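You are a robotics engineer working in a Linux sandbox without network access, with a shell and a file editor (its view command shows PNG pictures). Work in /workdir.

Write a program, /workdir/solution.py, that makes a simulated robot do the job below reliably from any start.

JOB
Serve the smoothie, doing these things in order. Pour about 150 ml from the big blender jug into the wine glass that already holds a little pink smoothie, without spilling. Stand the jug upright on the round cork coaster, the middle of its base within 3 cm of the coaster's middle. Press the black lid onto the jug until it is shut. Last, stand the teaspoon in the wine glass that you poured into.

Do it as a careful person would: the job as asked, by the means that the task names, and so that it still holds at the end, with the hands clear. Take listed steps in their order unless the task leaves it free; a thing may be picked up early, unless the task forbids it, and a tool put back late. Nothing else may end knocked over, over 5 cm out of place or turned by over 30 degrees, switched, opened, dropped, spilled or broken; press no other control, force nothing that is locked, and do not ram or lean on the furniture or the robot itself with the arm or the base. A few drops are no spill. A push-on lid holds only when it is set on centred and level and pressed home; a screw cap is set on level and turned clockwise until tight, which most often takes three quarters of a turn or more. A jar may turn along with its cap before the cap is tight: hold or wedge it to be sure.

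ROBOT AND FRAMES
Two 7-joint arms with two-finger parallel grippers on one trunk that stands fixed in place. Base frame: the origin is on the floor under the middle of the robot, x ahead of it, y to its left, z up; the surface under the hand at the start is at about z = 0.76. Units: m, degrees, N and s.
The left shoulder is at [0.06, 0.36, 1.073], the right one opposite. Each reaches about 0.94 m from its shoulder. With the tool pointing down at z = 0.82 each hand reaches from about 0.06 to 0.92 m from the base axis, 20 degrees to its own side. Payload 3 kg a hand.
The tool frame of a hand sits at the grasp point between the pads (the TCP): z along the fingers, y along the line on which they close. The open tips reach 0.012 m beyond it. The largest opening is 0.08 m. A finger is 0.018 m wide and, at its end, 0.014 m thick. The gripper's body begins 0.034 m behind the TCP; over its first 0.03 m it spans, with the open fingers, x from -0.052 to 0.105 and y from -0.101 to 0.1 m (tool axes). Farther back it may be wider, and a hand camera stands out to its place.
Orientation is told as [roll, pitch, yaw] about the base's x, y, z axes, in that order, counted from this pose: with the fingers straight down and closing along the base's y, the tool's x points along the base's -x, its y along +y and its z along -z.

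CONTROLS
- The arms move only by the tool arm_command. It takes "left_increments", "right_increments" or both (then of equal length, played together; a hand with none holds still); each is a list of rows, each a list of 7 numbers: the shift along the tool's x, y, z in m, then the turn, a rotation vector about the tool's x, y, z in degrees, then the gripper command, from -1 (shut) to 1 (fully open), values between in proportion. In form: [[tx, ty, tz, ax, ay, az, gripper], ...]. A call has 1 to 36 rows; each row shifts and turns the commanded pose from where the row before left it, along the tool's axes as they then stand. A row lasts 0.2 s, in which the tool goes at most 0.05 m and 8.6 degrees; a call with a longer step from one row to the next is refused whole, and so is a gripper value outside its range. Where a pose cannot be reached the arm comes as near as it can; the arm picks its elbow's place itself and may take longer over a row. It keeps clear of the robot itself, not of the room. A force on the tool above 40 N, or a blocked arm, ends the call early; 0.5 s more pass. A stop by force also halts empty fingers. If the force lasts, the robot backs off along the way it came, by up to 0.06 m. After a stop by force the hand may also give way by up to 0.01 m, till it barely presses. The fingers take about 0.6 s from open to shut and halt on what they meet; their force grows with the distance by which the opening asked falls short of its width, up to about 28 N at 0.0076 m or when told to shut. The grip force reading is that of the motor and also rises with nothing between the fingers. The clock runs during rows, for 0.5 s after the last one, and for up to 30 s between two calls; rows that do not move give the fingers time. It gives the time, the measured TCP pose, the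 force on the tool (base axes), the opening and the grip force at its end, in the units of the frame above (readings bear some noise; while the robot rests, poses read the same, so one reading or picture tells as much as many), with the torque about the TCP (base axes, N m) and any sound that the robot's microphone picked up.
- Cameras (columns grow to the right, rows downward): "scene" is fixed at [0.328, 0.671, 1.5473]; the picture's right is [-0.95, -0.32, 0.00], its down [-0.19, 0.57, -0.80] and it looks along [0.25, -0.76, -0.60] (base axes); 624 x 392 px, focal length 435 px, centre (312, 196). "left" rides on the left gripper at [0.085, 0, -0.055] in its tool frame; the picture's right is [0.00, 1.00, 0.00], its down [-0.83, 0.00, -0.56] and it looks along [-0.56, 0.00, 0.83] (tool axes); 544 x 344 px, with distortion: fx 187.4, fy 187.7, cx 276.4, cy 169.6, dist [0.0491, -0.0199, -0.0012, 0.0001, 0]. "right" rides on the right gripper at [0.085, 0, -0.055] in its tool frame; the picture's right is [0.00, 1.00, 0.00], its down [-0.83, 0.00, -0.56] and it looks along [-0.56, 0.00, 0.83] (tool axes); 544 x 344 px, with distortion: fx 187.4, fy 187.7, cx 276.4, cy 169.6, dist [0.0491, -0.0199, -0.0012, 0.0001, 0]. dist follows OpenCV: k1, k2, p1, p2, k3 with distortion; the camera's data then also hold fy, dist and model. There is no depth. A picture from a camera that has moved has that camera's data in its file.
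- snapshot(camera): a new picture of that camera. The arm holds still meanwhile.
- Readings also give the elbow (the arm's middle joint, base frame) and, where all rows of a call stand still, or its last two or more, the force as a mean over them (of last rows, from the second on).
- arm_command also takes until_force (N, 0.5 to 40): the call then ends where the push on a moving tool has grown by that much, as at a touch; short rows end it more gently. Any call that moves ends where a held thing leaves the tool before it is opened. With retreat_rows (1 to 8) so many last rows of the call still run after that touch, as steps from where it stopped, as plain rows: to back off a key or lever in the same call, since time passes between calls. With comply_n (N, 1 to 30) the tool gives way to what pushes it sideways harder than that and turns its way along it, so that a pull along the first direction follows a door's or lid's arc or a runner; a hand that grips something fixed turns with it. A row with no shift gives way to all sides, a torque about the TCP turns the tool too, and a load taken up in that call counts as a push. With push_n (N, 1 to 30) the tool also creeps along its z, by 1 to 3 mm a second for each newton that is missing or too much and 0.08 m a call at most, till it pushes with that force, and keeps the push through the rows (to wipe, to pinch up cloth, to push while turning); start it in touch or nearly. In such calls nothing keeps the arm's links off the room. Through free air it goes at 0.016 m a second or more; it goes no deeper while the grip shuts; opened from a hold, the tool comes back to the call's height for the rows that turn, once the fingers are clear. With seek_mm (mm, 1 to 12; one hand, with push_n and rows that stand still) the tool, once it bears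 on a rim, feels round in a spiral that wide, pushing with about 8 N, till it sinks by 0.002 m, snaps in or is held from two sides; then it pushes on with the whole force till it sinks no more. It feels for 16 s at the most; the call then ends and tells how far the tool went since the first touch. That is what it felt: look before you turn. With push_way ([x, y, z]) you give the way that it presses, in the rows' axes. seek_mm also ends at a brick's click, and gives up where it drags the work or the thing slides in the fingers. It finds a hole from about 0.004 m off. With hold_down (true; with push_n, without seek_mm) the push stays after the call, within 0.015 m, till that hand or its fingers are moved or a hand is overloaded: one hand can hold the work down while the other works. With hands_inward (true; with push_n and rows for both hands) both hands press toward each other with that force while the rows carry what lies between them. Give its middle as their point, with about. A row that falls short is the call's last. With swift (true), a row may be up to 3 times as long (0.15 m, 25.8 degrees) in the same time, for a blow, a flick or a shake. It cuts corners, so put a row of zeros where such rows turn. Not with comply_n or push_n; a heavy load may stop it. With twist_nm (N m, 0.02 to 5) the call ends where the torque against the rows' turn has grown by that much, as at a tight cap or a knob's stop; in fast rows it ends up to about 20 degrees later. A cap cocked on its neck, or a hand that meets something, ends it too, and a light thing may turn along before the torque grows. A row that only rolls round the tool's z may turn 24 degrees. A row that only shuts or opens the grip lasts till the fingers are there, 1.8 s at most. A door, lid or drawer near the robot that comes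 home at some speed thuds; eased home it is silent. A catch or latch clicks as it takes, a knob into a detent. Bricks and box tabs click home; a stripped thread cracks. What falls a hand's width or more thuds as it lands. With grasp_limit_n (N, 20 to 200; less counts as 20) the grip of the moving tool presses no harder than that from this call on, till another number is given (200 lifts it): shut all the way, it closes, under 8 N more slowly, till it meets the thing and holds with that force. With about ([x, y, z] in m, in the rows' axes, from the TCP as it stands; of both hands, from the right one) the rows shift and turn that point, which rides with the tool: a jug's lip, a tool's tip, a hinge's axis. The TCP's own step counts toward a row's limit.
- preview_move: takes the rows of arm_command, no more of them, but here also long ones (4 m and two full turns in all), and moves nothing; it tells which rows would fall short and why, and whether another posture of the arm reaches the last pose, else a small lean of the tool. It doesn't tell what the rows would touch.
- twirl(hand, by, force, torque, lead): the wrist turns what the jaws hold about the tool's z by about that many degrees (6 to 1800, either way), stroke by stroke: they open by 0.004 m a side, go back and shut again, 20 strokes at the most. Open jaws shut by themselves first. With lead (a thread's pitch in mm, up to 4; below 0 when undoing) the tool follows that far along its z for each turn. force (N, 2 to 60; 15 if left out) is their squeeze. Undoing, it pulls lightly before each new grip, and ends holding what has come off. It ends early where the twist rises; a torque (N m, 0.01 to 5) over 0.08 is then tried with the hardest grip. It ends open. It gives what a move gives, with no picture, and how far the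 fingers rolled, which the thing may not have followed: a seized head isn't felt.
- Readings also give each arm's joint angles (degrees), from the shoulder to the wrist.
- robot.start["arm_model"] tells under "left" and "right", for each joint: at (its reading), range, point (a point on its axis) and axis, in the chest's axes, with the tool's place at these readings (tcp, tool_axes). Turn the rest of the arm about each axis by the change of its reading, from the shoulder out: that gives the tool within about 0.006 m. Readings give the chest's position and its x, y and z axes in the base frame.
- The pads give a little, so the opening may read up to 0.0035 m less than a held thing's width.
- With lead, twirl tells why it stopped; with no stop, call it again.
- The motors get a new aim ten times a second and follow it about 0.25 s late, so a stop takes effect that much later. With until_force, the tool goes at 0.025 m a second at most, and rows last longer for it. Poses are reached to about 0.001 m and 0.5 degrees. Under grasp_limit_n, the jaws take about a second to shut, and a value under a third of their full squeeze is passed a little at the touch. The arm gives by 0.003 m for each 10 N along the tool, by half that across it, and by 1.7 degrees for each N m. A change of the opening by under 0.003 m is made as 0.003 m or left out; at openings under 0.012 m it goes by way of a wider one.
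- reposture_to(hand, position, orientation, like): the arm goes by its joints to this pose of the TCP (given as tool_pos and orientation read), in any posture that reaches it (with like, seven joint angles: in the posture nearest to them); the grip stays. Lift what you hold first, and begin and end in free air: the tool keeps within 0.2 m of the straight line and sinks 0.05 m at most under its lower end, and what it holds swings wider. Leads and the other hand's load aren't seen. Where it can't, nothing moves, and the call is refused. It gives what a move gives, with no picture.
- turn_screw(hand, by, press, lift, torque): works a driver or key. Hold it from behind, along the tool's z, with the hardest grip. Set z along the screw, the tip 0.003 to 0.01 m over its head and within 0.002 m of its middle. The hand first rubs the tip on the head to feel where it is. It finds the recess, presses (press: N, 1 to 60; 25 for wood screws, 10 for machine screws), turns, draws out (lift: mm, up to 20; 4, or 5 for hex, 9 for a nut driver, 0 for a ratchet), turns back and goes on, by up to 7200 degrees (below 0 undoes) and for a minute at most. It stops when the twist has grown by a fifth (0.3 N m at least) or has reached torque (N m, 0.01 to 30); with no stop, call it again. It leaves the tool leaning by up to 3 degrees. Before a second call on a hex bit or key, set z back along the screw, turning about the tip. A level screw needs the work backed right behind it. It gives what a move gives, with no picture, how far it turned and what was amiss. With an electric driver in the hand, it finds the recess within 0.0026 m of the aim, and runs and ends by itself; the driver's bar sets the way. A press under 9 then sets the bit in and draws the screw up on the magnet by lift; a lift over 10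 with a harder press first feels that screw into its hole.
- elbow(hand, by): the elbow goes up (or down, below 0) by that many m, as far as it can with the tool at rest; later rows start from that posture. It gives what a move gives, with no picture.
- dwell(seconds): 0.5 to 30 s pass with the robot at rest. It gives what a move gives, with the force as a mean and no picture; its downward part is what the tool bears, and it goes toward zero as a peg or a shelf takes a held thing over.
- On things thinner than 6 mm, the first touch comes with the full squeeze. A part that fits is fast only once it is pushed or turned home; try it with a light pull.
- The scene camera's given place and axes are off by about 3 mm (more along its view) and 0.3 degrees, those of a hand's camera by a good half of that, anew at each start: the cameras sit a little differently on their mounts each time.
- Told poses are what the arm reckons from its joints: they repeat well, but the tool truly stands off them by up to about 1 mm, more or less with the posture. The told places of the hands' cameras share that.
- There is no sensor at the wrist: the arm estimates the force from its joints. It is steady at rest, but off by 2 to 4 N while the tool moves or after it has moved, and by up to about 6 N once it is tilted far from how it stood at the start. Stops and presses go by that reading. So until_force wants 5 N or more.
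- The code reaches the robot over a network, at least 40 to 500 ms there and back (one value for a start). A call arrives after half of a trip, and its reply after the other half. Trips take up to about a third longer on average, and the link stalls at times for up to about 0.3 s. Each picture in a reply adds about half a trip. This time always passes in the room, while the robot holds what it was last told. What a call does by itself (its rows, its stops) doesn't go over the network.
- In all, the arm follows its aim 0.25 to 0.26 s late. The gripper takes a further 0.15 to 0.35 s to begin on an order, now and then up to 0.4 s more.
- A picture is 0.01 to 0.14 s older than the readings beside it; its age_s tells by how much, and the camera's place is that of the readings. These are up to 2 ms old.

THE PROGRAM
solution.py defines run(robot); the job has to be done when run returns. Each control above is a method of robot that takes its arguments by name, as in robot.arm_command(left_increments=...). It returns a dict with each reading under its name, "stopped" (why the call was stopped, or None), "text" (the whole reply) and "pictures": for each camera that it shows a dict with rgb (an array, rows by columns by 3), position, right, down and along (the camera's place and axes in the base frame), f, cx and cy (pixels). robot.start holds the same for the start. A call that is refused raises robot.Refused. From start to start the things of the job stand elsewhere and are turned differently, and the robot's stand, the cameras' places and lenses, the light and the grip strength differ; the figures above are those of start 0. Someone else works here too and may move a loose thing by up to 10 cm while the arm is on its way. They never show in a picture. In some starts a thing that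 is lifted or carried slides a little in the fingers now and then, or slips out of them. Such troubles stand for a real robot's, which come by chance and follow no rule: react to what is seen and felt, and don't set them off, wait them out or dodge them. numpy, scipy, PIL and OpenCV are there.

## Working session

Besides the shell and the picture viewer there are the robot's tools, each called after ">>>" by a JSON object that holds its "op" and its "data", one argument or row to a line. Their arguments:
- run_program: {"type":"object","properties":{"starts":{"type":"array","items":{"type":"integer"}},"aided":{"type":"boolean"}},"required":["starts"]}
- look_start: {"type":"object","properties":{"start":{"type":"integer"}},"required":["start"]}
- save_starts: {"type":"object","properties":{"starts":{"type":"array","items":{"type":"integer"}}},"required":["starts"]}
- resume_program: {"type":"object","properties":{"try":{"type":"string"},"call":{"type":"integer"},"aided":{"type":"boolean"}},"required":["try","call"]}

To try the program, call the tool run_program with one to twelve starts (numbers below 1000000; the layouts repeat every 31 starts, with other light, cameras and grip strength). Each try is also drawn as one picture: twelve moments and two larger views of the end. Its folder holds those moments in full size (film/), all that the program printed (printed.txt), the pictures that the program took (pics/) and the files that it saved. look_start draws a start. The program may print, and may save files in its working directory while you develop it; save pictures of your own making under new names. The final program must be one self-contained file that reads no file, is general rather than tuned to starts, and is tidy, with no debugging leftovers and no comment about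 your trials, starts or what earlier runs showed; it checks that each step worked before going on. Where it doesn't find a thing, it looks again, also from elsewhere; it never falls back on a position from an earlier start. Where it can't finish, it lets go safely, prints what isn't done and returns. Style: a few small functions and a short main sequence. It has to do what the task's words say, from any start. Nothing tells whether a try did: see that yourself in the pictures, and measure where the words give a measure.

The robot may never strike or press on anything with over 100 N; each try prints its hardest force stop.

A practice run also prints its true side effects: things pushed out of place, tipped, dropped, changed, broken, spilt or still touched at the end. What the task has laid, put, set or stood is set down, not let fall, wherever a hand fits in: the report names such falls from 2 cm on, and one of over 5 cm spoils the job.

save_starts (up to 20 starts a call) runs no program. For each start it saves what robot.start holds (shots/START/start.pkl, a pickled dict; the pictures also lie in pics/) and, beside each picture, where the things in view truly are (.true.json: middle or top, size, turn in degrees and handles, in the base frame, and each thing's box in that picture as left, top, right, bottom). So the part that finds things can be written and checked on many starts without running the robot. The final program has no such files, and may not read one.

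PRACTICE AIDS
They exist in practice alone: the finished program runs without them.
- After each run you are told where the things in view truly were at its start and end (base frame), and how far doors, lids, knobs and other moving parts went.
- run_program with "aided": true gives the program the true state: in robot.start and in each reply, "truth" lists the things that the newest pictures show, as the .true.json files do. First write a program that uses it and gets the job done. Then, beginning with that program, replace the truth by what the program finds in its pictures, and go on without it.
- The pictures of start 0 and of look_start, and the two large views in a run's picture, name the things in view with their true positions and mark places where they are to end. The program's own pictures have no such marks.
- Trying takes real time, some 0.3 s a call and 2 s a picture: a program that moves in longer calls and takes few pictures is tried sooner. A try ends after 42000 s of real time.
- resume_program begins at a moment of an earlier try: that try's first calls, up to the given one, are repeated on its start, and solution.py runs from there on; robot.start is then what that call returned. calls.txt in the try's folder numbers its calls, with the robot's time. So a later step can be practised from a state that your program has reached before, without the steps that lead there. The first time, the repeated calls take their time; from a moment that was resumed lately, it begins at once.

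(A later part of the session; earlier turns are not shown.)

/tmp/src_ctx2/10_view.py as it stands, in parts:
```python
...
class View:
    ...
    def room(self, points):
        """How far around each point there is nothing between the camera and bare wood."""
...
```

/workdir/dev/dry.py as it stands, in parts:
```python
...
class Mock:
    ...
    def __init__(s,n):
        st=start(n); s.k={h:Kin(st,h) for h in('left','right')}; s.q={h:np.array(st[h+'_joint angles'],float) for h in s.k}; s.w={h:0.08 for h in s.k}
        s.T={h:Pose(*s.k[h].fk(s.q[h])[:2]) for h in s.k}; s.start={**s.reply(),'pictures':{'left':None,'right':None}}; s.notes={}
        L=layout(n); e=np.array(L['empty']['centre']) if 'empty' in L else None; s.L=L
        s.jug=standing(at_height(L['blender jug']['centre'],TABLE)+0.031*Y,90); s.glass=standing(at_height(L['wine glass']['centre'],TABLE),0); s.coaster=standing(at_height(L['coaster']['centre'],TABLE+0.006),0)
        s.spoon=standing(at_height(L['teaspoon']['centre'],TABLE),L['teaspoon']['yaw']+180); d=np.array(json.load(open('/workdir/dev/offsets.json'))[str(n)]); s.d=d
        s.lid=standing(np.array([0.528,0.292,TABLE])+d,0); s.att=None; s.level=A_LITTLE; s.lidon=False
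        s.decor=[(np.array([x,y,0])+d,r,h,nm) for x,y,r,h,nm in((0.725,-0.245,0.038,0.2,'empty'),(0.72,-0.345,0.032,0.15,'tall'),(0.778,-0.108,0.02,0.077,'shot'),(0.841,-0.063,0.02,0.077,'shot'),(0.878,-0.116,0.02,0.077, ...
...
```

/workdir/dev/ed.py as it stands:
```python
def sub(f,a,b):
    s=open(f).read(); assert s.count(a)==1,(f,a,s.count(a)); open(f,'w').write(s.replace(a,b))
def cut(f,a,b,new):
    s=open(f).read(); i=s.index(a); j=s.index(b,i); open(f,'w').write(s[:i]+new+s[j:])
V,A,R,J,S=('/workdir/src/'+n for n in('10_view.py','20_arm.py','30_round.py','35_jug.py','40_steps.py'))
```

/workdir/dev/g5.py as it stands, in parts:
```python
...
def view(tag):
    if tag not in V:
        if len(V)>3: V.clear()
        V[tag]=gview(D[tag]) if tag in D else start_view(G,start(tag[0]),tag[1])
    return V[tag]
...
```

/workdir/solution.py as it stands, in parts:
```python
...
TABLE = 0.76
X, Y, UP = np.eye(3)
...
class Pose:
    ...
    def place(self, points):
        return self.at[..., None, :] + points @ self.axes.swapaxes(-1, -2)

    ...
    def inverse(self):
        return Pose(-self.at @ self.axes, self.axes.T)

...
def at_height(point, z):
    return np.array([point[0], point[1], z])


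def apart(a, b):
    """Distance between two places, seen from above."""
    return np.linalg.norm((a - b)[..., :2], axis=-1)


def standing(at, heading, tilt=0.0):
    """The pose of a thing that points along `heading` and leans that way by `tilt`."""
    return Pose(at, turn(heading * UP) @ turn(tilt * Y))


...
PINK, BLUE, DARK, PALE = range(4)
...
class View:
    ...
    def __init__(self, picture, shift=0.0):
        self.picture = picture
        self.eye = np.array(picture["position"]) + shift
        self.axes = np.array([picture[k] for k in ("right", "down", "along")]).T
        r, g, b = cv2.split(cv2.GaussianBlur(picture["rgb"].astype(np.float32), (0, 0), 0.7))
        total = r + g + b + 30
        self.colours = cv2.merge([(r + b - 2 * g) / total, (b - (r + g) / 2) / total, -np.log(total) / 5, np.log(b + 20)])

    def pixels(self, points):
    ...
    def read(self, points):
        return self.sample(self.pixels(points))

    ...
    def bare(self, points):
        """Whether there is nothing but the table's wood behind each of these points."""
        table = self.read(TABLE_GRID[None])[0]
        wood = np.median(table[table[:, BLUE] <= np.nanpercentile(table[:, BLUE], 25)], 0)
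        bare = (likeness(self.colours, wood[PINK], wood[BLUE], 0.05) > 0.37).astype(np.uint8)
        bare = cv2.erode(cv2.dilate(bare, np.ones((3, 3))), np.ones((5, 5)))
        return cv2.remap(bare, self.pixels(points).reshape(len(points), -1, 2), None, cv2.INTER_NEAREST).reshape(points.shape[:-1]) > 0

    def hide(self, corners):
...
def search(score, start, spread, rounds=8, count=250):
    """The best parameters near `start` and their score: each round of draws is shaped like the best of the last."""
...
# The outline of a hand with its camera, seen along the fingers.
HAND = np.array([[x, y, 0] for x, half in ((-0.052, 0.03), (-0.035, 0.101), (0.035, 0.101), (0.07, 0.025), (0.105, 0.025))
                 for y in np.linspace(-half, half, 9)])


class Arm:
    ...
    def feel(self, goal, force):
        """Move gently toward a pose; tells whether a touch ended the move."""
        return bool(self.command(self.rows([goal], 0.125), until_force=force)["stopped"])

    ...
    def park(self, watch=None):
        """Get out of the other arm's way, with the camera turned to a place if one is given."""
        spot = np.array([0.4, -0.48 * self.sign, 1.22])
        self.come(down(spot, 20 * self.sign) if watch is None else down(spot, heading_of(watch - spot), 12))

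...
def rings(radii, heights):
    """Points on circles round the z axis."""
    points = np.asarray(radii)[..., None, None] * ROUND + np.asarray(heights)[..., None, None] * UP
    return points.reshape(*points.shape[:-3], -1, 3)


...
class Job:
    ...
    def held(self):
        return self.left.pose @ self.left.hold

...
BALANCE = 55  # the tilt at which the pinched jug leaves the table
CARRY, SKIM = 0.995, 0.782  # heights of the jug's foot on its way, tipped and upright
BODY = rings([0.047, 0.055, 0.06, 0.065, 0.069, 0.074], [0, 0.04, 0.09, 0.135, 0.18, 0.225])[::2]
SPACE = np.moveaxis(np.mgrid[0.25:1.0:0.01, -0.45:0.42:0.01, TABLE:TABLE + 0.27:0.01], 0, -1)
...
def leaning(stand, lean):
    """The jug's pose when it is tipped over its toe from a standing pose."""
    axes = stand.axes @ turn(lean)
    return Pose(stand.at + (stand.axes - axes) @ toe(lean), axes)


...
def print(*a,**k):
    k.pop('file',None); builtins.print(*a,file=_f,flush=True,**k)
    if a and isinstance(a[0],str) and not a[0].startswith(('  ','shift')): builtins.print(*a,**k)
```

```bash
cd /workdir; cat src/30_round.py src/35_jug.py
```

```text
# ---------------------------------------------------------------- finding the round things

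# Inner radius of the wine glass by height over the table, from the bottom of its bowl to its mouth.
BOWL_HEIGHTS = np.array([94, 100, 108, 116, 125, 135, 145, 155, 165, 180, 200]) / 1000
BOWL_RADII = np.array([0, 19, 27.5, 32.3, 35.3, 36.9, 37.3, 37, 36.3, 34.7, 32.3]) / 1000
A_LITTLE = 0.118  # the level in the glass before pouring


def rings(radii, heights):
    """Points on circles round the z axis."""
    points = np.asarray(radii)[..., None, None] * ROUND + np.asarray(heights)[..., None, None] * UP
    return points.reshape(*points.shape[:-3], -1, 3)


def outline_score(views, body, judge, share):
    """A function that tells, for places of a convex body, what the judge makes of the colours across its outline."""
    return lambda at: np.mean([np.nan_to_num(judge(*view.across_outline(at[:, None] + body, share))).mean(-1)
                               for view in views], 0)


def fit_round(views, body, match, edge):
    """Where on the table a round body fits best, and how well: first by its colours, then by its edge."""
    rough = TABLE_GRID[outline_score(views, body, match, 0.25)(TABLE_GRID).argmax()]
    at = search(outline_score(views, body, edge, 0.07), rough, [0.01, 0.01, 0], count=100)[0]
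    return at, outline_score(views, body, match, 0.15)(at[None])[0]


def smoothie_body(level):
    heights = BOWL_HEIGHTS[0] + (np.asarray(level)[..., None] - BOWL_HEIGHTS[0]) * np.linspace(0, 1, 6) ** 2
    return rings(np.interp(heights, BOWL_HEIGHTS, BOWL_RADII), heights)


def pink_edge(inside, outside):
    return np.tanh((inside - outside)[..., PINK] / 0.2)


def pale_edge(inside, outside):
    return np.tanh((inside - outside)[..., PALE] / 0.15)


def blue_edge(inside, outside):
    return np.tanh((inside - outside)[..., BLUE] / 0.04)


def believed(pose, fit, least):
    return pose if fit > least else None


def pink_spot(inside, outside):
    return likeness(inside, 0.16, -0.03, 0.12) * (outside[..., PINK] < 0.08) - (outside[..., PINK] > 0.12)


def find_glass(views, level):
    """The glass: a spot of the smoothie's colour and shape, in a clear bowl, which red fruit lacks."""
    spot = outline_score(views, smoothie_body(level), pink_spot, 0.3)
    bowl = outline_score(views, smoothie_body(0.2), blue_edge, 0.12)

    def score(places):
        return 0.75 * spot(places) + 0.25 * bowl(places)
    rough = TABLE_GRID[score(TABLE_GRID).argmax()]
    at = search(outline_score(views, smoothie_body(level), pink_edge, 0.07), rough, [0.01, 0.01, 0], count=100)[0]
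    return believed(standing(at, 0), score(at[None])[0], 0.65)


def find_coaster(views):
    def match(inside, outside):
        even = likeness(inside - np.roll(inside, 7, -2), 0.0, 0.0, 0.02)
        return even * likeness(inside, 0.0, -0.14, 0.08) * blue_edge(inside, outside)
    at, fit = fit_round(views, rings([0.05], [0.005]), match, blue_edge)
    return believed(standing(at + 0.006 * UP, 0), fit, 0.27)


def find_lid(views):
    def edge(inside, outside):
        return np.tanh((inside - outside)[..., DARK] / 0.14)

    def match(inside, outside):
        return likeness(inside, 0.0, 0.0, 0.1) * edge(inside, outside)
    at, fit = fit_round(views, rings([0.0735, 0.0735], [0.016, 0.022]), match, edge)
    return believed(standing(at, 0), fit, 0.3)


def find_glassware(views, glass):
    """Where other clear glasses stand: a tumbler shows by its dark rim, an empty wine glass by its pale bowl."""
    def rim(view):
        inside, on, outside = (view.read(places[:, None] + rings([r], [0.15]))[..., DARK] for r in (0.024, 0.031, 0.038))
        return vote(on - np.maximum(inside, outside), 0.03)

    places = np.mgrid[0.35:0.95:0.004, -0.52:0.2:0.004, TABLE:TABLE:1j].reshape(3, -1).T
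    places = places[apart(places, glass.at) > 0.07]
    tumbler = np.mean([rim(view) for view in views], 0)
    bowl = outline_score(views, smoothie_body(0.2), blue_edge, 0.12)(places)
    print("GLASSWARE %.2f %.2f" % (tumbler.max(), bowl.max()), places[tumbler.argmax()], places[bowl.argmax()])  # DEBUG
    return [places[fit.argmax()] for fit, least in ((tumbler, 0.2), (bowl, 0.7)) if fit.max() > least]


def measure_glass(view, glass, level):
    """The glass's exact place and the level in it, seen from the side; None if it isn't about there."""
    def score(trials):
        body = smoothie_body(trials[:, 3]) + trials[:, None, :3]
        return np.nan_to_num(pink_edge(*view.across_outline(body, 0.06))).mean(-1)
    *at, level = search(score, [*glass.at, level], [0.008, 0.008, 0, 0.03], rounds=9)[0]
    fit = outline_score([view], smoothie_body(level), pink_spot, 0.25)(np.array([at]))[0]
    return believed((standing(at, 0), level), fit, 0.55)


def smoothie_at(view, glass, level):
    """Whether the smoothie's surface shows where the glass is thought to be."""
    pink = view.read(glass.at + rings([0.012, 0.024], [level, level])[None])[..., PINK]
    return (pink > 0.1).sum() > 2 * (pink <= 0.1).sum()


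def millilitres(level):
    heights = np.linspace(BOWL_HEIGHTS[0], level, 200)
    return 1e6 * np.pi * np.mean(np.interp(heights, BOWL_HEIGHTS, BOWL_RADII) ** 2) * (level - heights[0])


# ---------------------------------------------------------------- finding the jug and the spoon

def handle_line():
    knots = np.array([[-72, -95, -114, -120, -118, -113.5, -102.5, -84.5, -62], [0] * 9,
                      [204, 205.5, 193, 168, 140, 114, 93.5, 79, 72]]).T / 1000
    return CubicSpline(np.arange(9), knots)(np.linspace(0, 8, 25))


# The jug's parts as tubes, with the spout along x: middle line, radii, and the colour that shows the edge.
WALL = np.linspace(0.045, 0.215, 18)
HANDLE = (handle_line(), 0.0105, PALE)
JUG = [(WALL[:, None] * UP, 0.0516 + 0.091 * WALL, PALE),
       (WALL[:13, None] * UP, 0.045 + 0.091 * WALL[:13], PINK),
       (0.07 * ROUND[2:-1] + 0.222 * UP, 0.004, PALE),
       (0.036 * ROUND[::2] + 0.016 * UP, 0.016, DARK), HANDLE]
LID = [(0.0705 * ROUND + 0.019 * UP, 0.003, DARK)]


def tube_outline(centres, radii, eye):
    """Points on the outline of a tube as seen from `eye`, and their outward normals."""
    steps, radii = np.gradient(centres, axis=0), np.broadcast_to(radii, len(centres))[:, None]
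    axis, slope = unit(steps), -np.gradient(radii, axis=0) / np.linalg.norm(steps, axis=1, keepdims=True)
    along = ((eye - centres) * axis).sum(1, keepdims=True)
    across = eye - centres - along * axis
    facing = (radii - slope * along) / np.linalg.norm(across, axis=1, keepdims=True)
    sideways = np.sqrt(np.maximum(0, 1 - slope ** 2 - facing ** 2)) * np.cross(axis, unit(across))
    normals = slope * axis + facing * unit(across) + np.array([sideways, -sideways])
    return (centres + radii * normals).reshape(-1, 3), normals.reshape(-1, 3) * np.tile(sideways.any(1), 2)[:, None]


def edge_score(views, tubes, near, blur):
    """A function that tells, for poses close to `near`, how well the tubes' outlines lie on edges."""
    probes = []
    for view in views:
        eye = near.inverse().place(view.eye[None])[0]
        for centres, radii, colour in tubes:
            points, normals = tube_outline(centres, radii, eye)
            steps = normals * np.maximum(blur, np.linalg.norm(points - eye, axis=1, keepdims=True) / 200)
            probes.append((view, points - steps, points + steps, colour))

    def score(poses):
        return np.mean([vote((view.read(poses.place(inner)) - view.read(poses.place(outer)))[..., colour], 0.05)
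                        for view, inner, outer, colour in probes], 0)
    return score


def adjust(views, tubes, pose, pivot, spread):
    """Fit a pose by shifts along and turns about a pivot's axes, each of about that spread; tells the fit too."""
    def moved(shares):
        change = shares * spread
        return pivot @ Pose(change[..., :3], turn(change[..., 3:])) @ (pivot.inverse() @ pose)

    best = np.zeros(6)
    for blur, reach in ((0.005, 1.0), (0.0025, 0.5), (0.001, 0.25)):
        edges = edge_score(views, tubes, moved(best), blur)
        best, fit = search(lambda shares: edges(moved(shares)) - 0.003 * (shares ** 2).sum(-1), best, reach, 7, 200)
    return moved(best), fit


def fit_jug(views, guess):
    return adjust(views, JUG, guess, guess, [0.008, 0.008, 0, 0, 0, 6])


def find_jug(views, was=None):
    """The standing jug, at a pink body or where it was: first its wall is fitted, then its handle.

    A handle on the far side is doubted, as streaks of smoothie on the wall look like one.
    """
    def fit_at(place):
        at = adjust(views, JUG[:-1], standing(place, 0), standing(place, 0), [0.012, 0.012, 0, 0, 0, 0])[0].at
        turned = [standing(at, heading) for heading in np.arange(-180, 180, 1.5)]
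        fits = [edge_score(views, [HANDLE], jug, 0.002)(Pose(at[None], jug.axes[None]))
                - 0.2 * (jug.axes[:, 0] @ unit((views[0].eye - at) * [1, 1, 0]) > 0.7) for jug in turned]
        return fit_jug(views, turned[np.argmax(fits)])

    places = TABLE_GRID + (was.at[2] - TABLE if was else 0) * UP
    pink = places[np.argmax(outline_score(views, rings([0.05, 0.058], [0.05, 0.14]), pink_edge, 0.25)(places)
                            + outline_score(views, rings([0.056, 0.074], [0.05, 0.222]), pale_edge, 0.06)(places))]
    return believed(*max(map(fit_at, [pink, was.at] if was else [pink]), key=lambda found: found[1]), 0.4)


def follow_jug(views, tool, was):
    """The held jug's pose: about as it was, or slid along its handle, or swung down from the top of that."""
    swung = standing(was.at, was.heading, 48)
    guesses = [was] + [Pose(tool.at - jug.axes @ HANDLE[0][point], jug.axes)
                       for jug, point in ((was, 6), (was, 9), (was, 12), (swung, 7))]
    poses, fits = zip(*[adjust(views, JUG, guess, tool, [0.01, 0.003, 0.006, 10, 10, 10]) for guess in guesses])
    print("      follow", np.round(fits, 2))  # DEBUG
    return poses[np.argmax(np.add(fits, [0.02, 0, 0, 0, 0]))]


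# The spoon from the tip of its bowl to the end of its handle, which points along x.
SPOON_LINE = np.linspace(-0.066, 0.068, 28)[:, None] * X + 0.008 * UP
SPOON_RADII = np.interp(SPOON_LINE[:, 0], [-0.07, -0.06, -0.045, -0.032, -0.018, 0.01, 0.065],
                        [0.003, 0.011, 0.0145, 0.012, 0.003, 0.0025, 0.0045])


def find_spoon(views, least=0.28):
    """The lying spoon: a grey bowl on the wood, with a grey handle that has wood on both sides."""
    def grey(inside, outside):
        return likeness(outside, -0.03, -0.2, 0.1) * np.tanh((inside - outside)[..., BLUE] / 0.08)

    def bowl(inside, outside):
        return likeness(inside, 0.0, -0.02, 0.12) * grey(inside, outside)

    def laid(trials):
        """The poses for trials that give the place of the bowl and the heading."""
        return Pose(trials * [1, 1, 0] + TABLE * UP + 0.045 * toward(trials[..., 2]), turn(trials[..., 2:] * UP))

    def score(trials):
        poses, margin, fits = laid(trials), (SPOON_RADII + 0.007)[:, None] * Y, []
        for view in views:
            middle, one, other = (view.read(poses.place(SPOON_LINE + side * margin)) for side in (0, -1, 1))
            fits.append(np.nan_to_num(np.minimum(grey(middle, one), grey(middle, other))).mean(-1))
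        return np.mean(fits, 0) * on_bowl(trials * [1, 1, 0] + TABLE * UP)

    on_bowl = outline_score(views, rings([0.012, 0.012], [0.003, 0.009]) * [1.5, 1.5, 1], bowl, 0.6)
    trials = np.array([[x, y, heading] for x, y, _ in TABLE_GRID[np.argsort(on_bowl(TABLE_GRID))[-60:]]
                       for heading in range(0, 360, 4)])
    best, fit = search(score, trials[score(trials).argmax()], [0.008, 0.008, 6])
    spoon = adjust(views, [(SPOON_LINE, SPOON_RADII, BLUE)], laid(best), laid(best), [0.008, 0.004, 0, 0, 0, 4])[0]
    return believed(spoon, fit, least)
```

```bash
cd /workdir; sed -n 1,330p src/40_steps.py
```

```text
# ---------------------------------------------------------------- looking around

# x, y, z and heading for the left hand, and mirrored for the right: all out of the other arm's way
LOOKOUTS = [(0.34, 0.38, 1.32, -10), (0.62, 0.42, 1.25, -70), (0.3, 0.5, 1.2, -40), (0.5, 0.55, 1.3, -50)]


class Job:
    """The arms, and what is known so far."""

    def __init__(self, robot):
        self.arms = self.left, self.right = Arm(robot, "left"), Arm(robot, "right")
        self.jug = self.glass = self.coaster = self.lid = None  # where they last stood on the table
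        self.glassware = []  # the places of the other clear glasses
        self.stand = None  # where the jug has room to tip
        self.leeway = 1.0  # how much of the range of handy headings is used: less after each trouble
        self.aloft = False  # whether the left hand has the jug
        self.level, self.wanted = A_LITTLE, None  # the height of the smoothie in the glass, and the ml to be in it

    @property
    def held(self):
        return self.left.pose @ self.left.hold

    @property
    def slid(self):
        """Whether the jug has slid so far through the fingers that it can't be poured from."""
        return self.left.hold.inverse().at[2] > 0.158 or not self.left.holding

    def see_held_jug(self):
        """Measure how the jug now hangs in the left hand; gives the right hand's view."""
        views = [self.left.look(), self.right.look()]
        self.left.hold = self.left.pose.inverse() @ follow_jug(views, self.left.pose, self.held)
        print("      held tilt %.1f tcp" % self.held.tilt, (self.left.hold.inverse().at * 1000).round())  # DEBUG
        return views[1]

    def without_jug(self, views):
        for view in views:
            view.hide((self.held if self.aloft else self.jug).place(rings([0.055, 0.075], [0.0, 0.225])))
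        return views

    def find_glass(self, views):
        """Find the glass, with the jug masked, which is just as pink."""
        glass = find_glass(self.without_jug(views), self.level)
        self.glass = glass or self.glass
        return glass

    def track_coaster(self, view):
        """Note where the coaster is, if this view shows it near where it was."""
        coaster = find_coaster(self.without_jug([view]))
        if coaster and apart(coaster.at, self.coaster.at) < 0.12:
            self.coaster = coaster

    def jug_in_place(self, *arms):
        """The jug's pose as these hands see it; None if it isn't where it was."""
        jug = believed(*fit_jug([arm.look() for arm in arms], self.jug), 0.4 / len(arms))
        return jug if jug and apart(jug.at, self.jug.at) < 0.012 else None

    def come_beside_jug(self, arm, goal):
        """Go to a low pose, with the elbow out if the wrist's wide inner side would else come near the jug."""
        wide_side = goal.at + 0.12 * toward(arm.bearing(goal.at) + 136 * arm.sign)
        arm.come(goal, splay=60 if apart(wide_side, self.jug.at) < 0.17 else 0)

    def jug_posts(self):
        return [(self.jug.at, 0.075), (self.jug.at - 0.11 * self.jug.axes[:, 0], 0.027)]

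    def glass_posts(self):
        return [(at, 0.038) for at in (self.glass.at, *self.glassware)]


def locate(arm, finder, name):
    """Find a thing with this hand's camera: from where it is, else from other places."""
    thing = finder([arm.look()])
    for x, y, z, heading in LOOKOUTS:
        if thing is None:
            arm.come(down([x, -arm.sign * y, z], -arm.sign * heading))
            thing = finder([arm.look()])
    if thing is None:
        raise Failed(f"the {name} was not found")
    return thing


def close_in(arm, finder, name, approach, thing=None):
    """Approach a thing and look again, till it is still as it was last seen."""
    thing = thing or locate(arm, finder, name)
    for _ in range(7):
        approach(thing)
        there, before, thing = arm.pose, thing, locate(arm, finder, name)
        distance, angle = before.gap(thing)
        if distance < 0.015 and angle < 10:
            if apart(there.at, arm.pose.at) > 0.01:
                approach(thing)
            return thing
    raise Failed(f"the {name} was never seen twice in one place")


def seek(job, finder, name, views):
    """Find a thing in one of these views, else from the left hand's lookouts, else from the right hand's."""
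    with suppress(Failed):
        return next(filter(None, (finder([view]) for view in views)), None) or locate(job.left, finder, name)
    return locate(job.right, finder, name)


def survey(job):
    """Look down on the table, to find the jug, the glass and the coaster, and to learn where there is room."""
    def coaster_in(views):
        return find_coaster(job.without_jug(views))

    left, right = job.arms
    right.look()
    right.park()
    right.look()
    job.jug = find_jug(right.overviews[-2:], job.jug) or locate(right, find_jug, "jug")
    views = []
    for spot in ([0.48, 0.14, 1.3], [0.67, 0.1, 1.21]):
        left.come(down(spot, -10))
        views.append(left.look())
    job.glassware = find_glassware(right.overviews[:2], seek(job, job.find_glass, "glass", views[::-1]))
    job.coaster = close_in(left, coaster_in, "coaster", lambda coaster: left.come(left.aloft(down(coaster.at), 1.2)),
                           seek(job, coaster_in, "coaster", views))


# ---------------------------------------------------------------- handling the jug

def side_grip(roll, skew, short):
    return Pose([-0.119, -short, 0.145], turn(-skew * UP) @ turn(-roll * Y) @ np.c_[UP, X, Y])


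# Grips on the handle, in the jug's frame. The jug is too heavy to stay upright in a plain PINCH, which
# holds it only when tipped, near its balance; rolled fingers JAM the handle and carry it nearly upright.
TOP_GRIP, PINCH, JAM = down([-0.1, 0, 0.2]), side_grip(5, 19, 0.001), side_grip(40, 16, 0.004)
LIP = np.array([0.069, 0, 0.225])
BALANCE = 55  # the tilt at which the pinched jug leaves the table
CARRY, SKIM = 0.995, 0.782  # heights of the jug's foot on its way, tipped and upright
BODY = rings([0.047, 0.055, 0.06, 0.065, 0.069, 0.074], [0, 0.04, 0.09, 0.135, 0.18, 0.225])[::2]
SPACE = np.moveaxis(np.mgrid[0.25:1.0:0.01, -0.45:0.42:0.01, TABLE:TABLE + 0.27:0.01], 0, -1)


def handy(left, place, share=0.0):
    """A heading for the spout that suits the left arm at this place; shares of -1 and 1 are its limits."""
    reach = left.reach(place)
    middle = left.bearing(place) + np.interp(reach, [0.4, 0.6, 0.8], [25, -8, -35])
    most = np.interp(place[..., 0], [0.46, 0.6], [4, 18])  # beyond this the wrist meets the right shoulder
    return middle + np.minimum(share * np.interp(reach, [0.63, 0.8], [25, 8]), most)


def toe(lean):
    """The point of the jug's foot that is lowest at this lean."""
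    return 0.047 * unit(np.cross(lean + 0.01 * Y, UP))


def leaning(stand, lean):
    """The jug's pose when it is tipped over its toe from a standing pose."""
    axes = stand.axes @ turn(lean)
    return Pose(stand.at + (stand.axes - axes) @ toe(lean), axes)


def hanging(job, stand):
    """The held jug's pose at a standing pose, but leaning as it hangs, short of pouring."""
    return leaning(stand, job.held.lean * BALANCE / max(BALANCE, job.held.tilt))


def room_map(job):
    """A function that tells how far sets of points keep from all that stands on the table, but for the jug.

    Whatever hides the bare wood in every view counts as a thing; clear and flat things are added.
    """
    def within(posts, margin):
        return np.any([apart(SPACE, at) < radius + margin for at, radius in posts], 0)

    coaster = within([(job.coaster.at, 0.05)], 0.005)
    hidden = ~(np.any([view.bare(SPACE) for arm in job.arms for view in arm.overviews], 0)
               | within(job.jug_posts(), 0.018) | coaster)
    taken = binary_opening(hidden, np.ones((2, 2, 5))) | within(job.glass_posts(), 0.003)
    taken[..., 0] |= (hidden | coaster)[..., 0]
    room = distance_transform_edt(~taken, 0.01)
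    return lambda at: map_coordinates(room, np.moveaxis(at - SPACE[0, 0, 0], -1, 0) / 0.01, order=1, mode="nearest").min(-1)


def tipping_place(job, link):
    """A standing pose where the jug has room to tip, with a short and free way along the table to `link`."""
    places = np.r_[[job.jug.at], np.mgrid[0.44:0.68:0.02, -0.16:0.2:0.02, TABLE:TABLE:1j].reshape(3, -1).T]
    places = places[places[:, 0] > 0.43]
    places, shares = np.repeat(places, 9, 0), np.tile(np.linspace(-1, 1, 9) * job.leeway, len(places))
    stands, room = Pose(places, turn(handy(job.left, places, shares)[:, None] * UP)), room_map(job)
    sweep = room(stands.place(np.vstack([leaning(standing(np.zeros(3), 0), tilt * Y).place(BODY) for tilt in (0, 20, 40, BALANCE)])))
    way = np.min([room(BODY + (places + part * (link - places) + (SKIM - TABLE) * UP)[:, None]) for part in (0.25, 0.5, 0.75)], 0)
    best = np.argmax(np.minimum(sweep, 0.035) + np.minimum(way, 0.015) - 0.004 * shares ** 2 - 0.04 * apart(places, link))
    print("PLACE", places[best], shares[best], sweep[best].round(3), way[best].round(3), link.round(2))  # DEBUG
    return Pose(stands.at[best], stands.axes[best])


def over_handle(right, jug):
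    grip = jug @ TOP_GRIP
    return down(grip.at + 0.1 * UP, right.can_head(jug.heading, grip.at))


def inspect_jug(job):
    """Find the standing jug's exact pose from close above."""
    def approach(jug):
        job.jug = jug
        right.come(over_handle(right, jug))

    left, right = job.arms
    left.park()
    job.jug = close_in(right, lambda views: find_jug(views, job.jug), "jug", approach, job.jug)


def turn_jug(job):
    """Turn the jug where it stands, by the top of its handle, till the left hand can take it."""
    left, right = job.arms
    for _ in range(5):
        inspect_jug(job)
        jug, wanted = job.jug, handy(left, job.jug.at)
        if handy(left, jug.at, -job.leeway) - 7 < jug.heading < handy(left, jug.at, job.leeway) + 7:
            return
        hover = over_handle(right, jug)
        wanted = right.can_head(wanted, (standing(jug.at, wanted) @ TOP_GRIP).at)
        right.jaws(0.066)
        right.come(hover)
        if not right.feel(hover + -0.1 * UP, 8):
            right.jaws(0)
            if right.width > 0.012:
                headings = np.linspace(right.can_head(jug.heading, hover.at), wanted, 36)
                right.go(*[standing(jug.at, heading) @ TOP_GRIP for heading in headings])
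                job.jug = standing(jug.at, wanted)
        right.let_go(0.066)
    raise Failed("the jug could not be turned")


def grasp_jug(job, grip, put_back):
    """Shut the left hand on the handle of the standing jug."""
    left, right = job.arms
    for _ in range(4):
        turn_jug(job)
        right.park(job.jug.at)
        left.jaws(0.06)
        left.come((job.jug @ grip).backed(0.07))
        if job.jug_in_place(left, right):
            left.go((job.jug @ grip).backed(0.05))
            if not left.feel(job.jug @ grip, 10):
                with suppress(Failed):
                    return left.take(job.jug, (0.015, 0.05), lambda: put_back(job))
            left.let_go()
    raise Failed("the jug's handle could not be grasped")


def carry_over(job, stand):
    """Raise the jug, and take it to high above a standing pose."""
    job.right.park(stand.at)
    above = hanging(job, Pose(at_height(stand.at, CARRY), stand.axes))
    job.left.carry(job.held + max(0.0, above.at[2] - job.held.at[2]) * UP, above, pace=0.6)


def lower_over(job, stand, height):
    job.see_held_jug()
    job.left.carry(hanging(job, stand + height * UP), pace=0.5)


def set_down(job, stand):
    """Lower the jug till its toe touches, right it there, where the table bears it, and let go."""
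    left = job.left
    if job.held.at[2] > TABLE + 0.18:
        lower_over(job, stand, 0.1)
    lower_over(job, stand, 0.015)
    if left.feel(left.pose + -0.06 * UP, 7):
        lean = job.held.lean
        gap = job.held.place(toe(lean)[None])[0, 2] - stand.at[2]
        print("DOWN lean", lean.round(), "gap %.4f" % gap)  # DEBUG
        shares = np.linspace(1, 0, int(job.held.tilt / 5) + 2)[1:]
        left.carry(*[leaning(stand + share * gap * UP, share * lean) for share in shares], pace=0.5)
    job.jug, job.aloft = stand, False
    left.let_go()


def put_down(job):
    """Stand the tipped jug where it has room to be righted, near the coaster."""
    job.right.park(job.held.at)
    job.see_held_jug()
    job.stand = tipping_place(job, job.coaster.at)
    carry_over(job, job.stand)
    set_down(job, job.stand)


def set_down_here(job):
    """Stand the jammed jug where it is, or where it stood if that is close: the grip pulls it aside."""
    near = apart(job.held.at, job.jug.at) < 0.04
    set_down(job, job.jug if near else standing(at_height(job.held.at, TABLE), job.held.heading))


def skim(job, goal):
    """Carry the jammed jug to the standing pose that `goal` gives, so low that it can't fall far.

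    If it sags in the fingers it is set down short of there. Tells whether it arrived.
    """
    left, right = job.arms
    spot = np.array([0.64 if job.jug.at[0] < goal().at[0] else 0.42, -0.33, 1.19])  # to see past the jug
    right.come(down(spot, heading_of(goal().at - spot), 15))
    job.aloft = True
    left.go(left.pose + 0.025 * UP, pace=0.15)
    for _ in range(12):
        job.track_coaster(job.see_held_jug())
        stand, held = goal(), job.held
        way, skew = at_height(stand.at, SKIM) - held.at, wrapped(stand.heading - held.heading)
        if held.tilt > 18 or not left.holding:
            break
        if apart(stand.at, held.at) < 0.012 and abs(skew) < 8:
            set_down(job, stand)
            return True
        if held.place(toe(held.lean)[None])[0, 2] < SKIM - 0.009:
            left.carry(standing(at_height(held.at, SKIM), held.heading), pace=0.3)
        else:
            share = min(1.0, 0.08 / np.linalg.norm(way))
            left.feel(standing(at_height(held.at + share * way, SKIM), held.heading + share * skew) @ left.hold.inverse(), 7)
    set_down_here(job)
    return False


def pick_up_tipped(job):
    """Move the jug to where it has room, tip it over its toe till it hangs in balance, and lift it."""
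    def has_room():
        distance, angle = job.jug.gap(job.stand)
        return distance < 0.015 and angle < 7

    left = job.left
    turn_jug(job)
    job.stand = job.stand or tipping_place(job, job.jug.at)
    for _ in range(7):
        if not has_room():
            grasp_jug(job, JAM, set_down_here)
```

```bash
cd /workdir; sed -n 330,640p src/40_steps.py
```

```text
            grasp_jug(job, JAM, set_down_here)
            if not skim(job, lambda: job.stand):
                continue
        grasp_jug(job, PINCH, put_down)
        if not has_room():
            left.let_go()
            continue
        job.aloft = True
        left.carry(*[leaning(job.jug, tilt * Y) for tilt in np.linspace(0, BALANCE, 13)[1:]], pace=0.5)
        carry_over(job, job.jug)
        job.see_held_jug()
        if not job.slid:
            return
        put_down(job)
    raise Failed("the jug did not stay in the fingers")


def stand_jug(job):
    """Right the jug on the bare table, as that would drag the coaster, and carry it there upright."""
    def on_coaster():
        return standing(job.coaster.at, handy(job.left, job.coaster.at))

    if job.aloft:
        put_down(job)
    for _ in range(5):
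        grasp_jug(job, JAM, set_down_here)
        if skim(job, on_coaster):
            job.track_coaster(job.right.look())
            inspect_jug(job)
            job.track_coaster(job.right.look())
            print("JUG OFF COASTER", job.jug.at - job.coaster.at)  # DEBUG
            if apart(job.jug.at, job.coaster.at) < 0.02:
                return
    raise Failed("the jug would not stand on the coaster")


# ---------------------------------------------------------------- pouring

SERVING = 150  # ml
# The lip holds the smoothie back, and then lets it go in a gush that only tipping back cuts off.
GUSH = 40  # ml a second
DASH = 7  # degrees of tipping back


def spouting(glass, heading, tilt):
    """The jug's pose with its lip just over the glass."""
    axes = standing(glass.at, heading, tilt).axes
    lip = glass.at - 0.012 * toward(heading) + (0.222 + 0.001 * max(0.0, 70 - tilt)) * UP
    return Pose(lip - axes @ LIP, axes)


def pouring_heading(left, glass):
    return left.bearing(glass.at) + np.interp(left.reach(glass.at), [0.87, 0.96], [-14, -28])


def dash(left, shift, further, seconds):
    """Shift the jug, tip it about its lip, wait, and tip it back to `further` degrees beyond where it was."""
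    steps = [0] + [(DASH + further) / 4] * 4 + [0] * round(seconds / 0.2) + [-DASH / 2] * 2 + [0] * 2
    rows = np.c_[np.zeros((len(steps), 3)), np.outer(steps, left.hold.axes[:, 1])]
    rows[0, :3] = shift @ left.pose.axes
    return left.command(rows, about=left.hold.place(LIP[None])[0].tolist())


def pour_dashes(job, heading):
    """Pour in dashes, each a little steeper and too short to overshoot, while the glass is there and the grip holds."""
    for _ in range(24):
        if not (seen := measure_glass(job.see_held_jug(), job.glass, job.level)):
            return
        job.glass, job.level = seen
        job.wanted = job.wanted or millilitres(job.level) + SERVING
        missing, aim = job.wanted - millilitres(job.level), spouting(job.glass, heading, job.held.tilt)
        miss = (aim.place(LIP[None]) - job.held.place(LIP[None]))[0]
        print("POUR tilt %.1f missing %.0f miss" % (job.held.tilt, missing), (miss * 1000).round())  # DEBUG
        if missing < 10 or job.slid or job.held.tilt > 90:
            return
        if np.linalg.norm(miss) > 0.018:
            job.left.carry(aim, pace=0.3)
        elif dash(job.left, 0.7 * miss, np.clip(missing / 25, 2, 4), np.clip(missing / GUSH - 0.5, 0, 2))["stopped"]:
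            return


def pour(job):
    def approach(glass):
        heading = pouring_heading(left, glass)
        right.park(glass.at)
        left.carry(spouting(glass, heading, 58) + 0.11 * UP, pace=0.6)
        right.come(right.watching(glass.at, heading - 62, 0.21, 1.09, 50))

    left, right = job.arms
    survey(job)
    for _ in range(5):
        if not job.aloft:
            pick_up_tipped(job)
        heading = pouring_heading(left, close_in(right, job.find_glass, "glass", approach, job.glass))
        for height in (0.04, 0.0):
            job.see_held_jug()
            left.carry(spouting(job.glass, heading, 60) + height * UP, pace=0.5)
        pour_dashes(job, heading)
        left.carry(spouting(job.glass, heading, 60), spouting(job.glass, heading, 58) + 0.02 * UP, pace=0.5)
        if job.wanted and millilitres(job.level) > job.wanted - 20:
            return
        if job.slid:
            put_down(job)
    raise Failed("too little came out of the jug")


# ---------------------------------------------------------------- the lid

KNOB = 0.035  # height of the grip on the knob over the lid's foot
ON_RIM = 0.223  # the lid's height over the jug's foot when it is caught on the rim
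PROBES = np.r_[np.zeros((1, 3)), 0.003 * ROUND[::6], 0.006 * ROUND[::3]]


def take_lid(job):
    def approach(lid):
        left.rise(1.06)
        job.come_beside_jug(left, left.roomiest(lid.at + 0.13 * UP, 0, 90, job.jug_posts() + job.glass_posts())[0])

    left = job.left
    left.park()
    left.jaws(0.08)
    job.lid = close_in(left, find_lid, "lid", approach)
    grip = Pose(job.lid.at + KNOB * UP, left.pose.axes)
    left.go(grip + 0.08 * UP)
    left.ease(grip)
    left.take(job.lid, (0.034, 0.044), lambda: left.lay_down(grip))


def press_lid(left, seat):
    """Lower the lid toward this pose, and press it if it sinks in; tells whether it snapped shut."""
    left.rise(seat.at[2] + KNOB + 0.012)
    left.carry(seat + 0.01 * UP)
    left.heard = ""
    left.feel((seat + -0.02 * UP) @ left.hold.inverse(), 8)
    if not left.holding:
        raise Failed("the lid left the fingers")
    sunk = seat.at[2] - (left.pose @ left.hold).at[2]
    if sunk > 0.003:
        left.command([np.zeros(6)] * 15, push_n=30)
    print("LID sunk %.4f" % sunk, ((left.pose @ left.hold).at - seat.at).round(4), left.heard)  # DEBUG
    return "snap" in left.heard


def sight_rim(job):
    """The jug's exact pose, seen from where the lid goes on; if it has left the coaster, it is put back."""
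    left, right = job.arms
    for _ in range(2):
        left.park()
        right.come(right.watching(job.jug.at, -100, 0.24, 1.14, 25))
        left.come(down(job.jug.at + 0.33 * UP))
        if jug := job.jug_in_place(left, right):
            return jug
        stand_jug(job)
    raise Failed("the jug does not stay on the coaster")


def shut_jug(job):
    """Hold the lid over the jug, and try it at and around the middle till it snaps shut."""
    left, right = job.arms
    middle = sight_rim(job).at
    middle = middle - 0.0015 * toward(left.bearing(middle))  # the arm gives way outward as it presses
    take_lid(job)
    left.come(standing(middle + (ON_RIM + 0.04) * UP, 0) @ left.hold.inverse())
    if not job.jug_in_place(right):
        raise Failed("the jug has been moved")
    left.hold = left.pose.inverse() @ adjust([left.look()], LID, job.held, left.pose, [0.005, 0, 0, 0, 0, 0])[0]
    print("LID hold", left.hold.at.round(4))  # DEBUG
    if not any(press_lid(left, standing(middle + probe + ON_RIM * UP, 0)) for probe in PROBES):
        raise Failed("the lid did not snap shut")
    left.let_go(0.08)
    left.park()


# ---------------------------------------------------------------- the spoon

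HANDOVER = down([0.52, 0, 1.15], 80, 50)
SPOON_END = np.array([-0.053, 0, 0.011])  # where the left hand takes over, in the right hand's frame
SPOON_REACH = 0.128  # from there to the tip of the bowl
LEAN = 10  # degrees off the upright at which the spoon goes into the glass


def spoon_grip(right, spoon, posts):
    """A grip at the spoon's middle if the hand has room for it, else the roomiest one; tells which it is."""
    grips = [right.roomiest(spoon.place(np.array([[x, 0, 0.0135]]))[0], spoon.heading + flip, 48, posts)
             for flip in (0, 180) for x in (0.005, 0.05, -0.045)]
    proper = grips[0][1] > 0.004
    return (grips[0] if proper else max(grips, key=lambda grip: grip[1]))[0], proper


def take_spoon(job):
    """Pinch the lying spoon with the right hand; if it lies too close to something, first pull it clear."""
    def approach(spoon):
        job.come_beside_jug(right, spoon_grip(right, spoon, posts)[0] + 0.1 * UP)

    right, posts = job.right, job.jug_posts() + job.glass_posts()
    right.park()
    right.jaws(0.05)
    spoon = find_spoon([right.look()]) or find_spoon([job.left.look()])
    for _ in range(3):
        spoon = close_in(right, find_spoon, "spoon", approach, spoon)
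        grip, proper = spoon_grip(right, spoon, posts)
        print("SPOON skew", round(wrapped(grip.heading - spoon.heading)), proper, [p[0].round(3) for p in posts[2:]])  # DEBUG
        right.come(grip + 0.09 * UP)
        if right.feel(grip, 7) and right.pose.at[2] > grip.at[2] + 0.004:
            raise Failed("the hand met something on its way to the spoon")
        if proper:
            right.take(spoon, (0.001, 0.012), lambda: right.lay_down(grip))
            return spoon
        pull = -0.08 * toward(right.bearing(spoon.at))
        right.jaws(0)
        right.ease(grip + pull)
        right.let_go(0.05)
        spoon += pull
    raise Failed("the hand has no room at the spoon")


def hand_over_spoon(job, spoon, tip):
    """Pass the spoon to the left hand, so that it hangs nearly upright when that hand is tipped by `tip`."""
    left, right = job.arms
    end = down(HANDOVER.place(SPOON_END[None])[0], 80, 50 - 90 - tip + LEAN)
    right.come(HANDOVER)
    left.jaws(0.04)
    left.come(end.backed(0.06))
    left.go(end, pace=0.4)
    left.take(spoon, (0.001, 0.014), lambda: left.lay_down(down(job.lid.at + [-0.06, 0, 0.07], 0, 50 - tip + LEAN)))
    right.let_go(0.048)
    left.go(left.pose + [0, 0.15, 0.06])
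    right.park()


def stand_spoon(job):
    def dipped(glass, height):
        """The left hand's pose with the spoon's tip at this height, in line with the glass."""
        heading = left.bearing(glass.at)
        along = down(glass.at, heading, LEAN).axes[:, 2]
        return down(glass.at + height * UP - SPOON_REACH * along, heading + 180, -tip)

    def approach(glass):
        short = -(tip - 10) / 800 * toward(left.bearing(glass.at))  # so that the fingers don't hide the glass
        left.come(dipped(glass, 0.3) + short, 1.25)
        left.go(dipped(glass, 0.26) + short, pace=0.5)

    left, right = job.arms
    left.park()
    tip = np.interp(left.reach(job.glass.at), [0.74, 0.95], [10, 57])
    hand_over_spoon(job, take_spoon(job), tip)
    for _ in range(3):
        glass = close_in(left, job.find_glass, "glass", approach, job.glass)
        left.go(dipped(glass, 0.22), dipped(glass, 0.125), pace=0.3)
        left.feel(dipped(glass, 0.1), 5)
        if smoothie_at(left.look(), glass, job.level):
            break
        left.go(dipped(glass, 0.26), pace=0.3)
    else:
        raise Failed("the spoon did not get into the glass")
    left.let_go(0.04)
    left.jaws(0.08)
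    if not smoothie_at(left.look(), glass, job.level):
        raise Failed("the glass is not where it stood")
    left.park(glass.at)
    if any(find_spoon([arm.look()], 0.42) for arm in job.arms):
        raise Failed("the spoon lies on the table")


# ---------------------------------------------------------------- the job

STEPS = [(pour, "pouring 150 ml into the glass"), (stand_jug, "standing the jug on the coaster"),
         (shut_jug, "pressing the lid on"), (stand_spoon, "standing the spoon in the glass")]


def free_hands(job):
    """Put back what the hands still hold, and get them clear; tells whether that worked."""
    def laden(arm):
        return arm.holding or (job.aloft and arm is job.left)

    for _ in range(3):
        for arm in sorted(job.arms, key=lambda arm: (laden(arm), -arm.pose.at[2])):
            with suppress(Failed, arm.robot.Refused):
                if laden(arm):
                    arm.put_back()
                elif arm.opening == 0 or arm.pose.at[2] < 0.95:
                    arm.let_go()
                arm.park()
        if not any(map(laden, job.arms)):
            return True
    return False


def attempt(step, job):
    for _ in range(4):
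        try:
            step(job)
            return True
        except (Failed, job.left.robot.Refused) as trouble:
            print(f"Trouble: {trouble}.")
            if not free_hands(job):
                break
            job.stand, job.leeway = None, job.leeway / 2
    return False


def run(robot):
    job = Job(robot)
    for done, (step, _) in enumerate(STEPS):
        if not attempt(step, job):
            print("Not done: " + "; ".join(name for _, name in STEPS[done:]) + ".")
            return
    print("The smoothie is served.")
```

```bash
cd /workdir; ls runs | tail -5; awk 'length > 125 {print FILENAME": "FNR": "length}' src/*.py; python3 -m pyflakes solution.py 2>&1 | head
```

```text
057_start217
058_start230
058_start233
058_start241
058_start248
src/10_view.py: 55: 135
src/40_steps.py: 186: 133
src/40_steps.py: 187: 130
src/40_steps.py: 531: 126
python3.13: No module named pyflakes
```

```bash
cd /workdir; cp -r src /tmp/src_ctx4
cat > /tmp/tidy.py <<'EOF'
import sys
sys.path.insert(0,'/workdir/dev')
from ed import *
sub(V, """        return cv2.remap(bare, self.pixels(points).reshape(len(points), -1, 2), None, cv2.INTER_NEAREST).reshape(points.shape[:-1]) > 0
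""", """        grid = self.pixels(points).reshape(len(points), -1, 2)
        return cv2.remap(bare, grid, None, cv2.INTER_NEAREST).reshape(points.shape[:-1]) > 0
""")
sub(S, """    sweep = room(stands.place(np.vstack([leaning(standing(np.zeros(3), 0), tilt * Y).place(BODY) for tilt in (0, 20, 40, BALANCE)])))
    way = np.min([room(BODY + (places + part * (link - places) + (SKIM - TABLE) * UP)[:, None]) for part in (0.25, 0.5, 0.75)], 0)
    best = np.argmax(np.minimum(sweep, 0.035) + np.minimum(way, 0.015) - 0.004 * shares ** 2 - 0.04 * apart(places, link))
""", """    tipping = np.vstack([leaning(standing(np.zeros(3), 0), tilt * Y).place(BODY) for tilt in (0, 20, 40, BALANCE)])
    stops = [places + part * (link - places) + (SKIM - TABLE) * UP for part in (0.25, 0.5, 0.75)]
    sweep, way = room(stands.place(tipping)), np.min([room(BODY + stop[:, None]) for stop in stops], 0)
    effort = 0.004 * shares ** 2 + 0.04 * apart(places, link)
    best = np.argmax(np.minimum(sweep, 0.035) + np.minimum(way, 0.015) - effort)
""")
sub(S, """    return lambda at: map_coordinates(room, np.moveaxis(at - SPACE[0, 0, 0], -1, 0) / 0.01, order=1, mode="nearest").min(-1)
""", """    corner = SPACE[0, 0, 0]
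    return lambda at: map_coordinates(room, np.moveaxis(at - corner, -1, 0) / 0.01, order=1, mode="nearest").min(-1)
""")
EOF
python3 /tmp/tidy.py
cat > final.sh <<'EOF'
#!/bin/bash
cd /workdir; cat src/*.py | grep -v "# DEBUG" > solution.py; python3 -m py_compile solution.py
EOF
chmod +x final.sh; ./final.sh; wc -l solution.py; grep -n "print(" solution.py; awk 'length > 120 {print FNR": "length}' solution.py
cat > /tmp/unused.py <<'EOF'
import ast, re, collections
src=open('/workdir/solution.py').read()
t=ast.parse(src)
names=collections.Counter(re.findall(r'[A-Za-z_][A-Za-z_0-9]*', src))
for n in ast.walk(t):
    if isinstance(n,(ast.FunctionDef,ast.ClassDef)) and names[n.name]<2: print('def',n.name)
    if isinstance(n,ast.alias) and names[n.asname or n.name]<2: print('import',n.name)
for n in t.body:
    if isinstance(n,ast.Assign):
        for x in ast.walk(n.targets[0]):
            if isinstance(x,ast.Name) and names[x.id]<2: print('const',x.id)
for f in ast.walk(t):
    if isinstance(f,ast.FunctionDef):
        st={x.id for x in ast.walk(f) if isinstance(x,ast.Name) and isinstance(x.ctx,ast.Store)}
        ld={x.id for x in ast.walk(f) if isinstance(x,ast.Name) and isinstance(x.ctx,ast.Load)}
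        ar={a.arg for a in f.args.args}
        u=(st|ar)-ld-{'_','self'}
        if u: print(f.name,u)
EOF
python3 /tmp/unused.py
```

```text
1261 solution.py
1248:            print(f"Trouble: {trouble}.")
1259:            print("Not done: " + "; ".join(name for _, name in STEPS[done:]) + ".")
1261:    print("The smoothie is served.")
124: 122
215: 122
478: 121
943: 125
def run
def __matmul__
def __add__
stand_spoon {'right'}
```

```bash
cd /workdir; for n in 124 215 478 943; do sed -n ${n}p solution.py; done
cat > /tmp/tidy2.py <<'EOF'
import sys
sys.path.insert(0,'/workdir/dev')
from ed import *
sub(S, """    left, right = job.arms
    left.park()
    tip = np.interp""", """    left = job.left
    left.park()
    tip = np.interp""")
sub(V, """        self.colours = cv2.merge([(r + b - 2 * g) / total, (b - (r + g) / 2) / total, -np.log(total) / 5, np.log(b + 20)])
""", """        pink, blue = (r + b - 2 * g) / total, (b - (r + g) / 2) / total
        self.colours = cv2.merge([pink, blue, -np.log(total) / 5, np.log(b + 20)])
""")
sub(A, """HAND = np.array([[x, y, 0] for x, half in ((-0.052, 0.03), (-0.035, 0.101), (0.035, 0.101), (0.07, 0.025), (0.105, 0.025))
                 for y in np.linspace(-half, half, 9)])
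""", """HALF_WIDTHS = [(-0.052, 0.03), (-0.035, 0.101), (0.035, 0.101), (0.07, 0.025), (0.105, 0.025)]
HAND = np.array([[x, y, 0] for x, half in HALF_WIDTHS for y in np.linspace(-half, half, 9)])
""")
sub(R, """    *at, level = search(score, [*glass.at, level], [0.008, 0.008, 0, 0.03], rounds=9)[0]
""", """    *at, level = search(score, [*glass.at, level], [0.008, 0.008, 0, 0.03], rounds=9)[0]
""")
sub(S, """            share = min(1.0, 0.08 / np.linalg.norm(way))
            left.feel(standing(at_height(held.at + share * way, SKIM), held.heading + share * skew) @ left.hold.inverse(), 7)
""", """            share = min(1.0, 0.08 / np.linalg.norm(way))
            further = standing(at_height(held.at + share * way, SKIM), held.heading + share * skew)
            left.feel(further @ left.hold.inverse(), 7)
""")
EOF
python3 /tmp/tidy2.py; ./final.sh; awk 'length > 120 {print FNR": "$0}' solution.py; python3 /tmp/unused.py
```

```text
        self.colours = cv2.merge([(r + b - 2 * g) / total, (b - (r + g) / 2) / total, -np.log(total) / 5, np.log(b + 20)])
HAND = np.array([[x, y, 0] for x, half in ((-0.052, 0.03), (-0.035, 0.101), (0.035, 0.101), (0.07, 0.025), (0.105, 0.025))
        inside, on, outside = (view.read(places[:, None] + rings([r], [0.15]))[..., DARK] for r in (0.024, 0.031, 0.038))
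            left.feel(standing(at_height(held.at + share * way, SKIM), held.heading + share * skew) @ left.hold.inverse(), 7)
479:         inside, on, outside = (view.read(places[:, None] + rings([r], [0.15]))[..., DARK] for r in (0.024, 0.031, 0.038))
def run
def __matmul__
def __add__
```

```bash
cd /workdir
cat > /tmp/tidy3.py <<'EOF'
import sys
sys.path.insert(0,'/workdir/dev')
from ed import *
sub(R, """        inside, on, outside = (view.read(places[:, None] + rings([r], [0.15]))[..., DARK] for r in (0.024, 0.031, 0.038))
""", """        circles = [rings([radius], [0.15]) for radius in (0.024, 0.031, 0.038)]
        inside, on, outside = (view.read(places[:, None] + circle)[..., DARK] for circle in circles)
""")
EOF
python3 /tmp/tidy3.py; ./final.sh; awk 'length > 120 {print FNR": "$0}' solution.py; OMP_NUM_THREADS=1 timeout 300 python3 dev/dry.py 'range(17,19)' 2>&1 | tail -8; ./final.sh; tail -25 solution.py; md5sum solution.py
```

```text
== | 17 | SPOON skew -1 Tr
== | 18 | SPOON skew 0 Tru
        if not any(map(laden, job.arms)):
            return True
    return False


def attempt(step, job):
    for _ in range(4):
        try:
            step(job)
            return True
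        except (Failed, job.left.robot.Refused) as trouble:
            print(f"Trouble: {trouble}.")
            if not free_hands(job):
                break
            job.stand, job.leeway = None, job.leeway / 2
    return False


def run(robot):
    job = Job(robot)
    for done, (step, _) in enumerate(STEPS):
        if not attempt(step, job):
            print("Not done: " + "; ".join(name for _, name in STEPS[done:]) + ".")
            return
    print("The smoothie is served.")
5b0b23bc7c314dbe5b0a0d541a48a61b  solution.py
```

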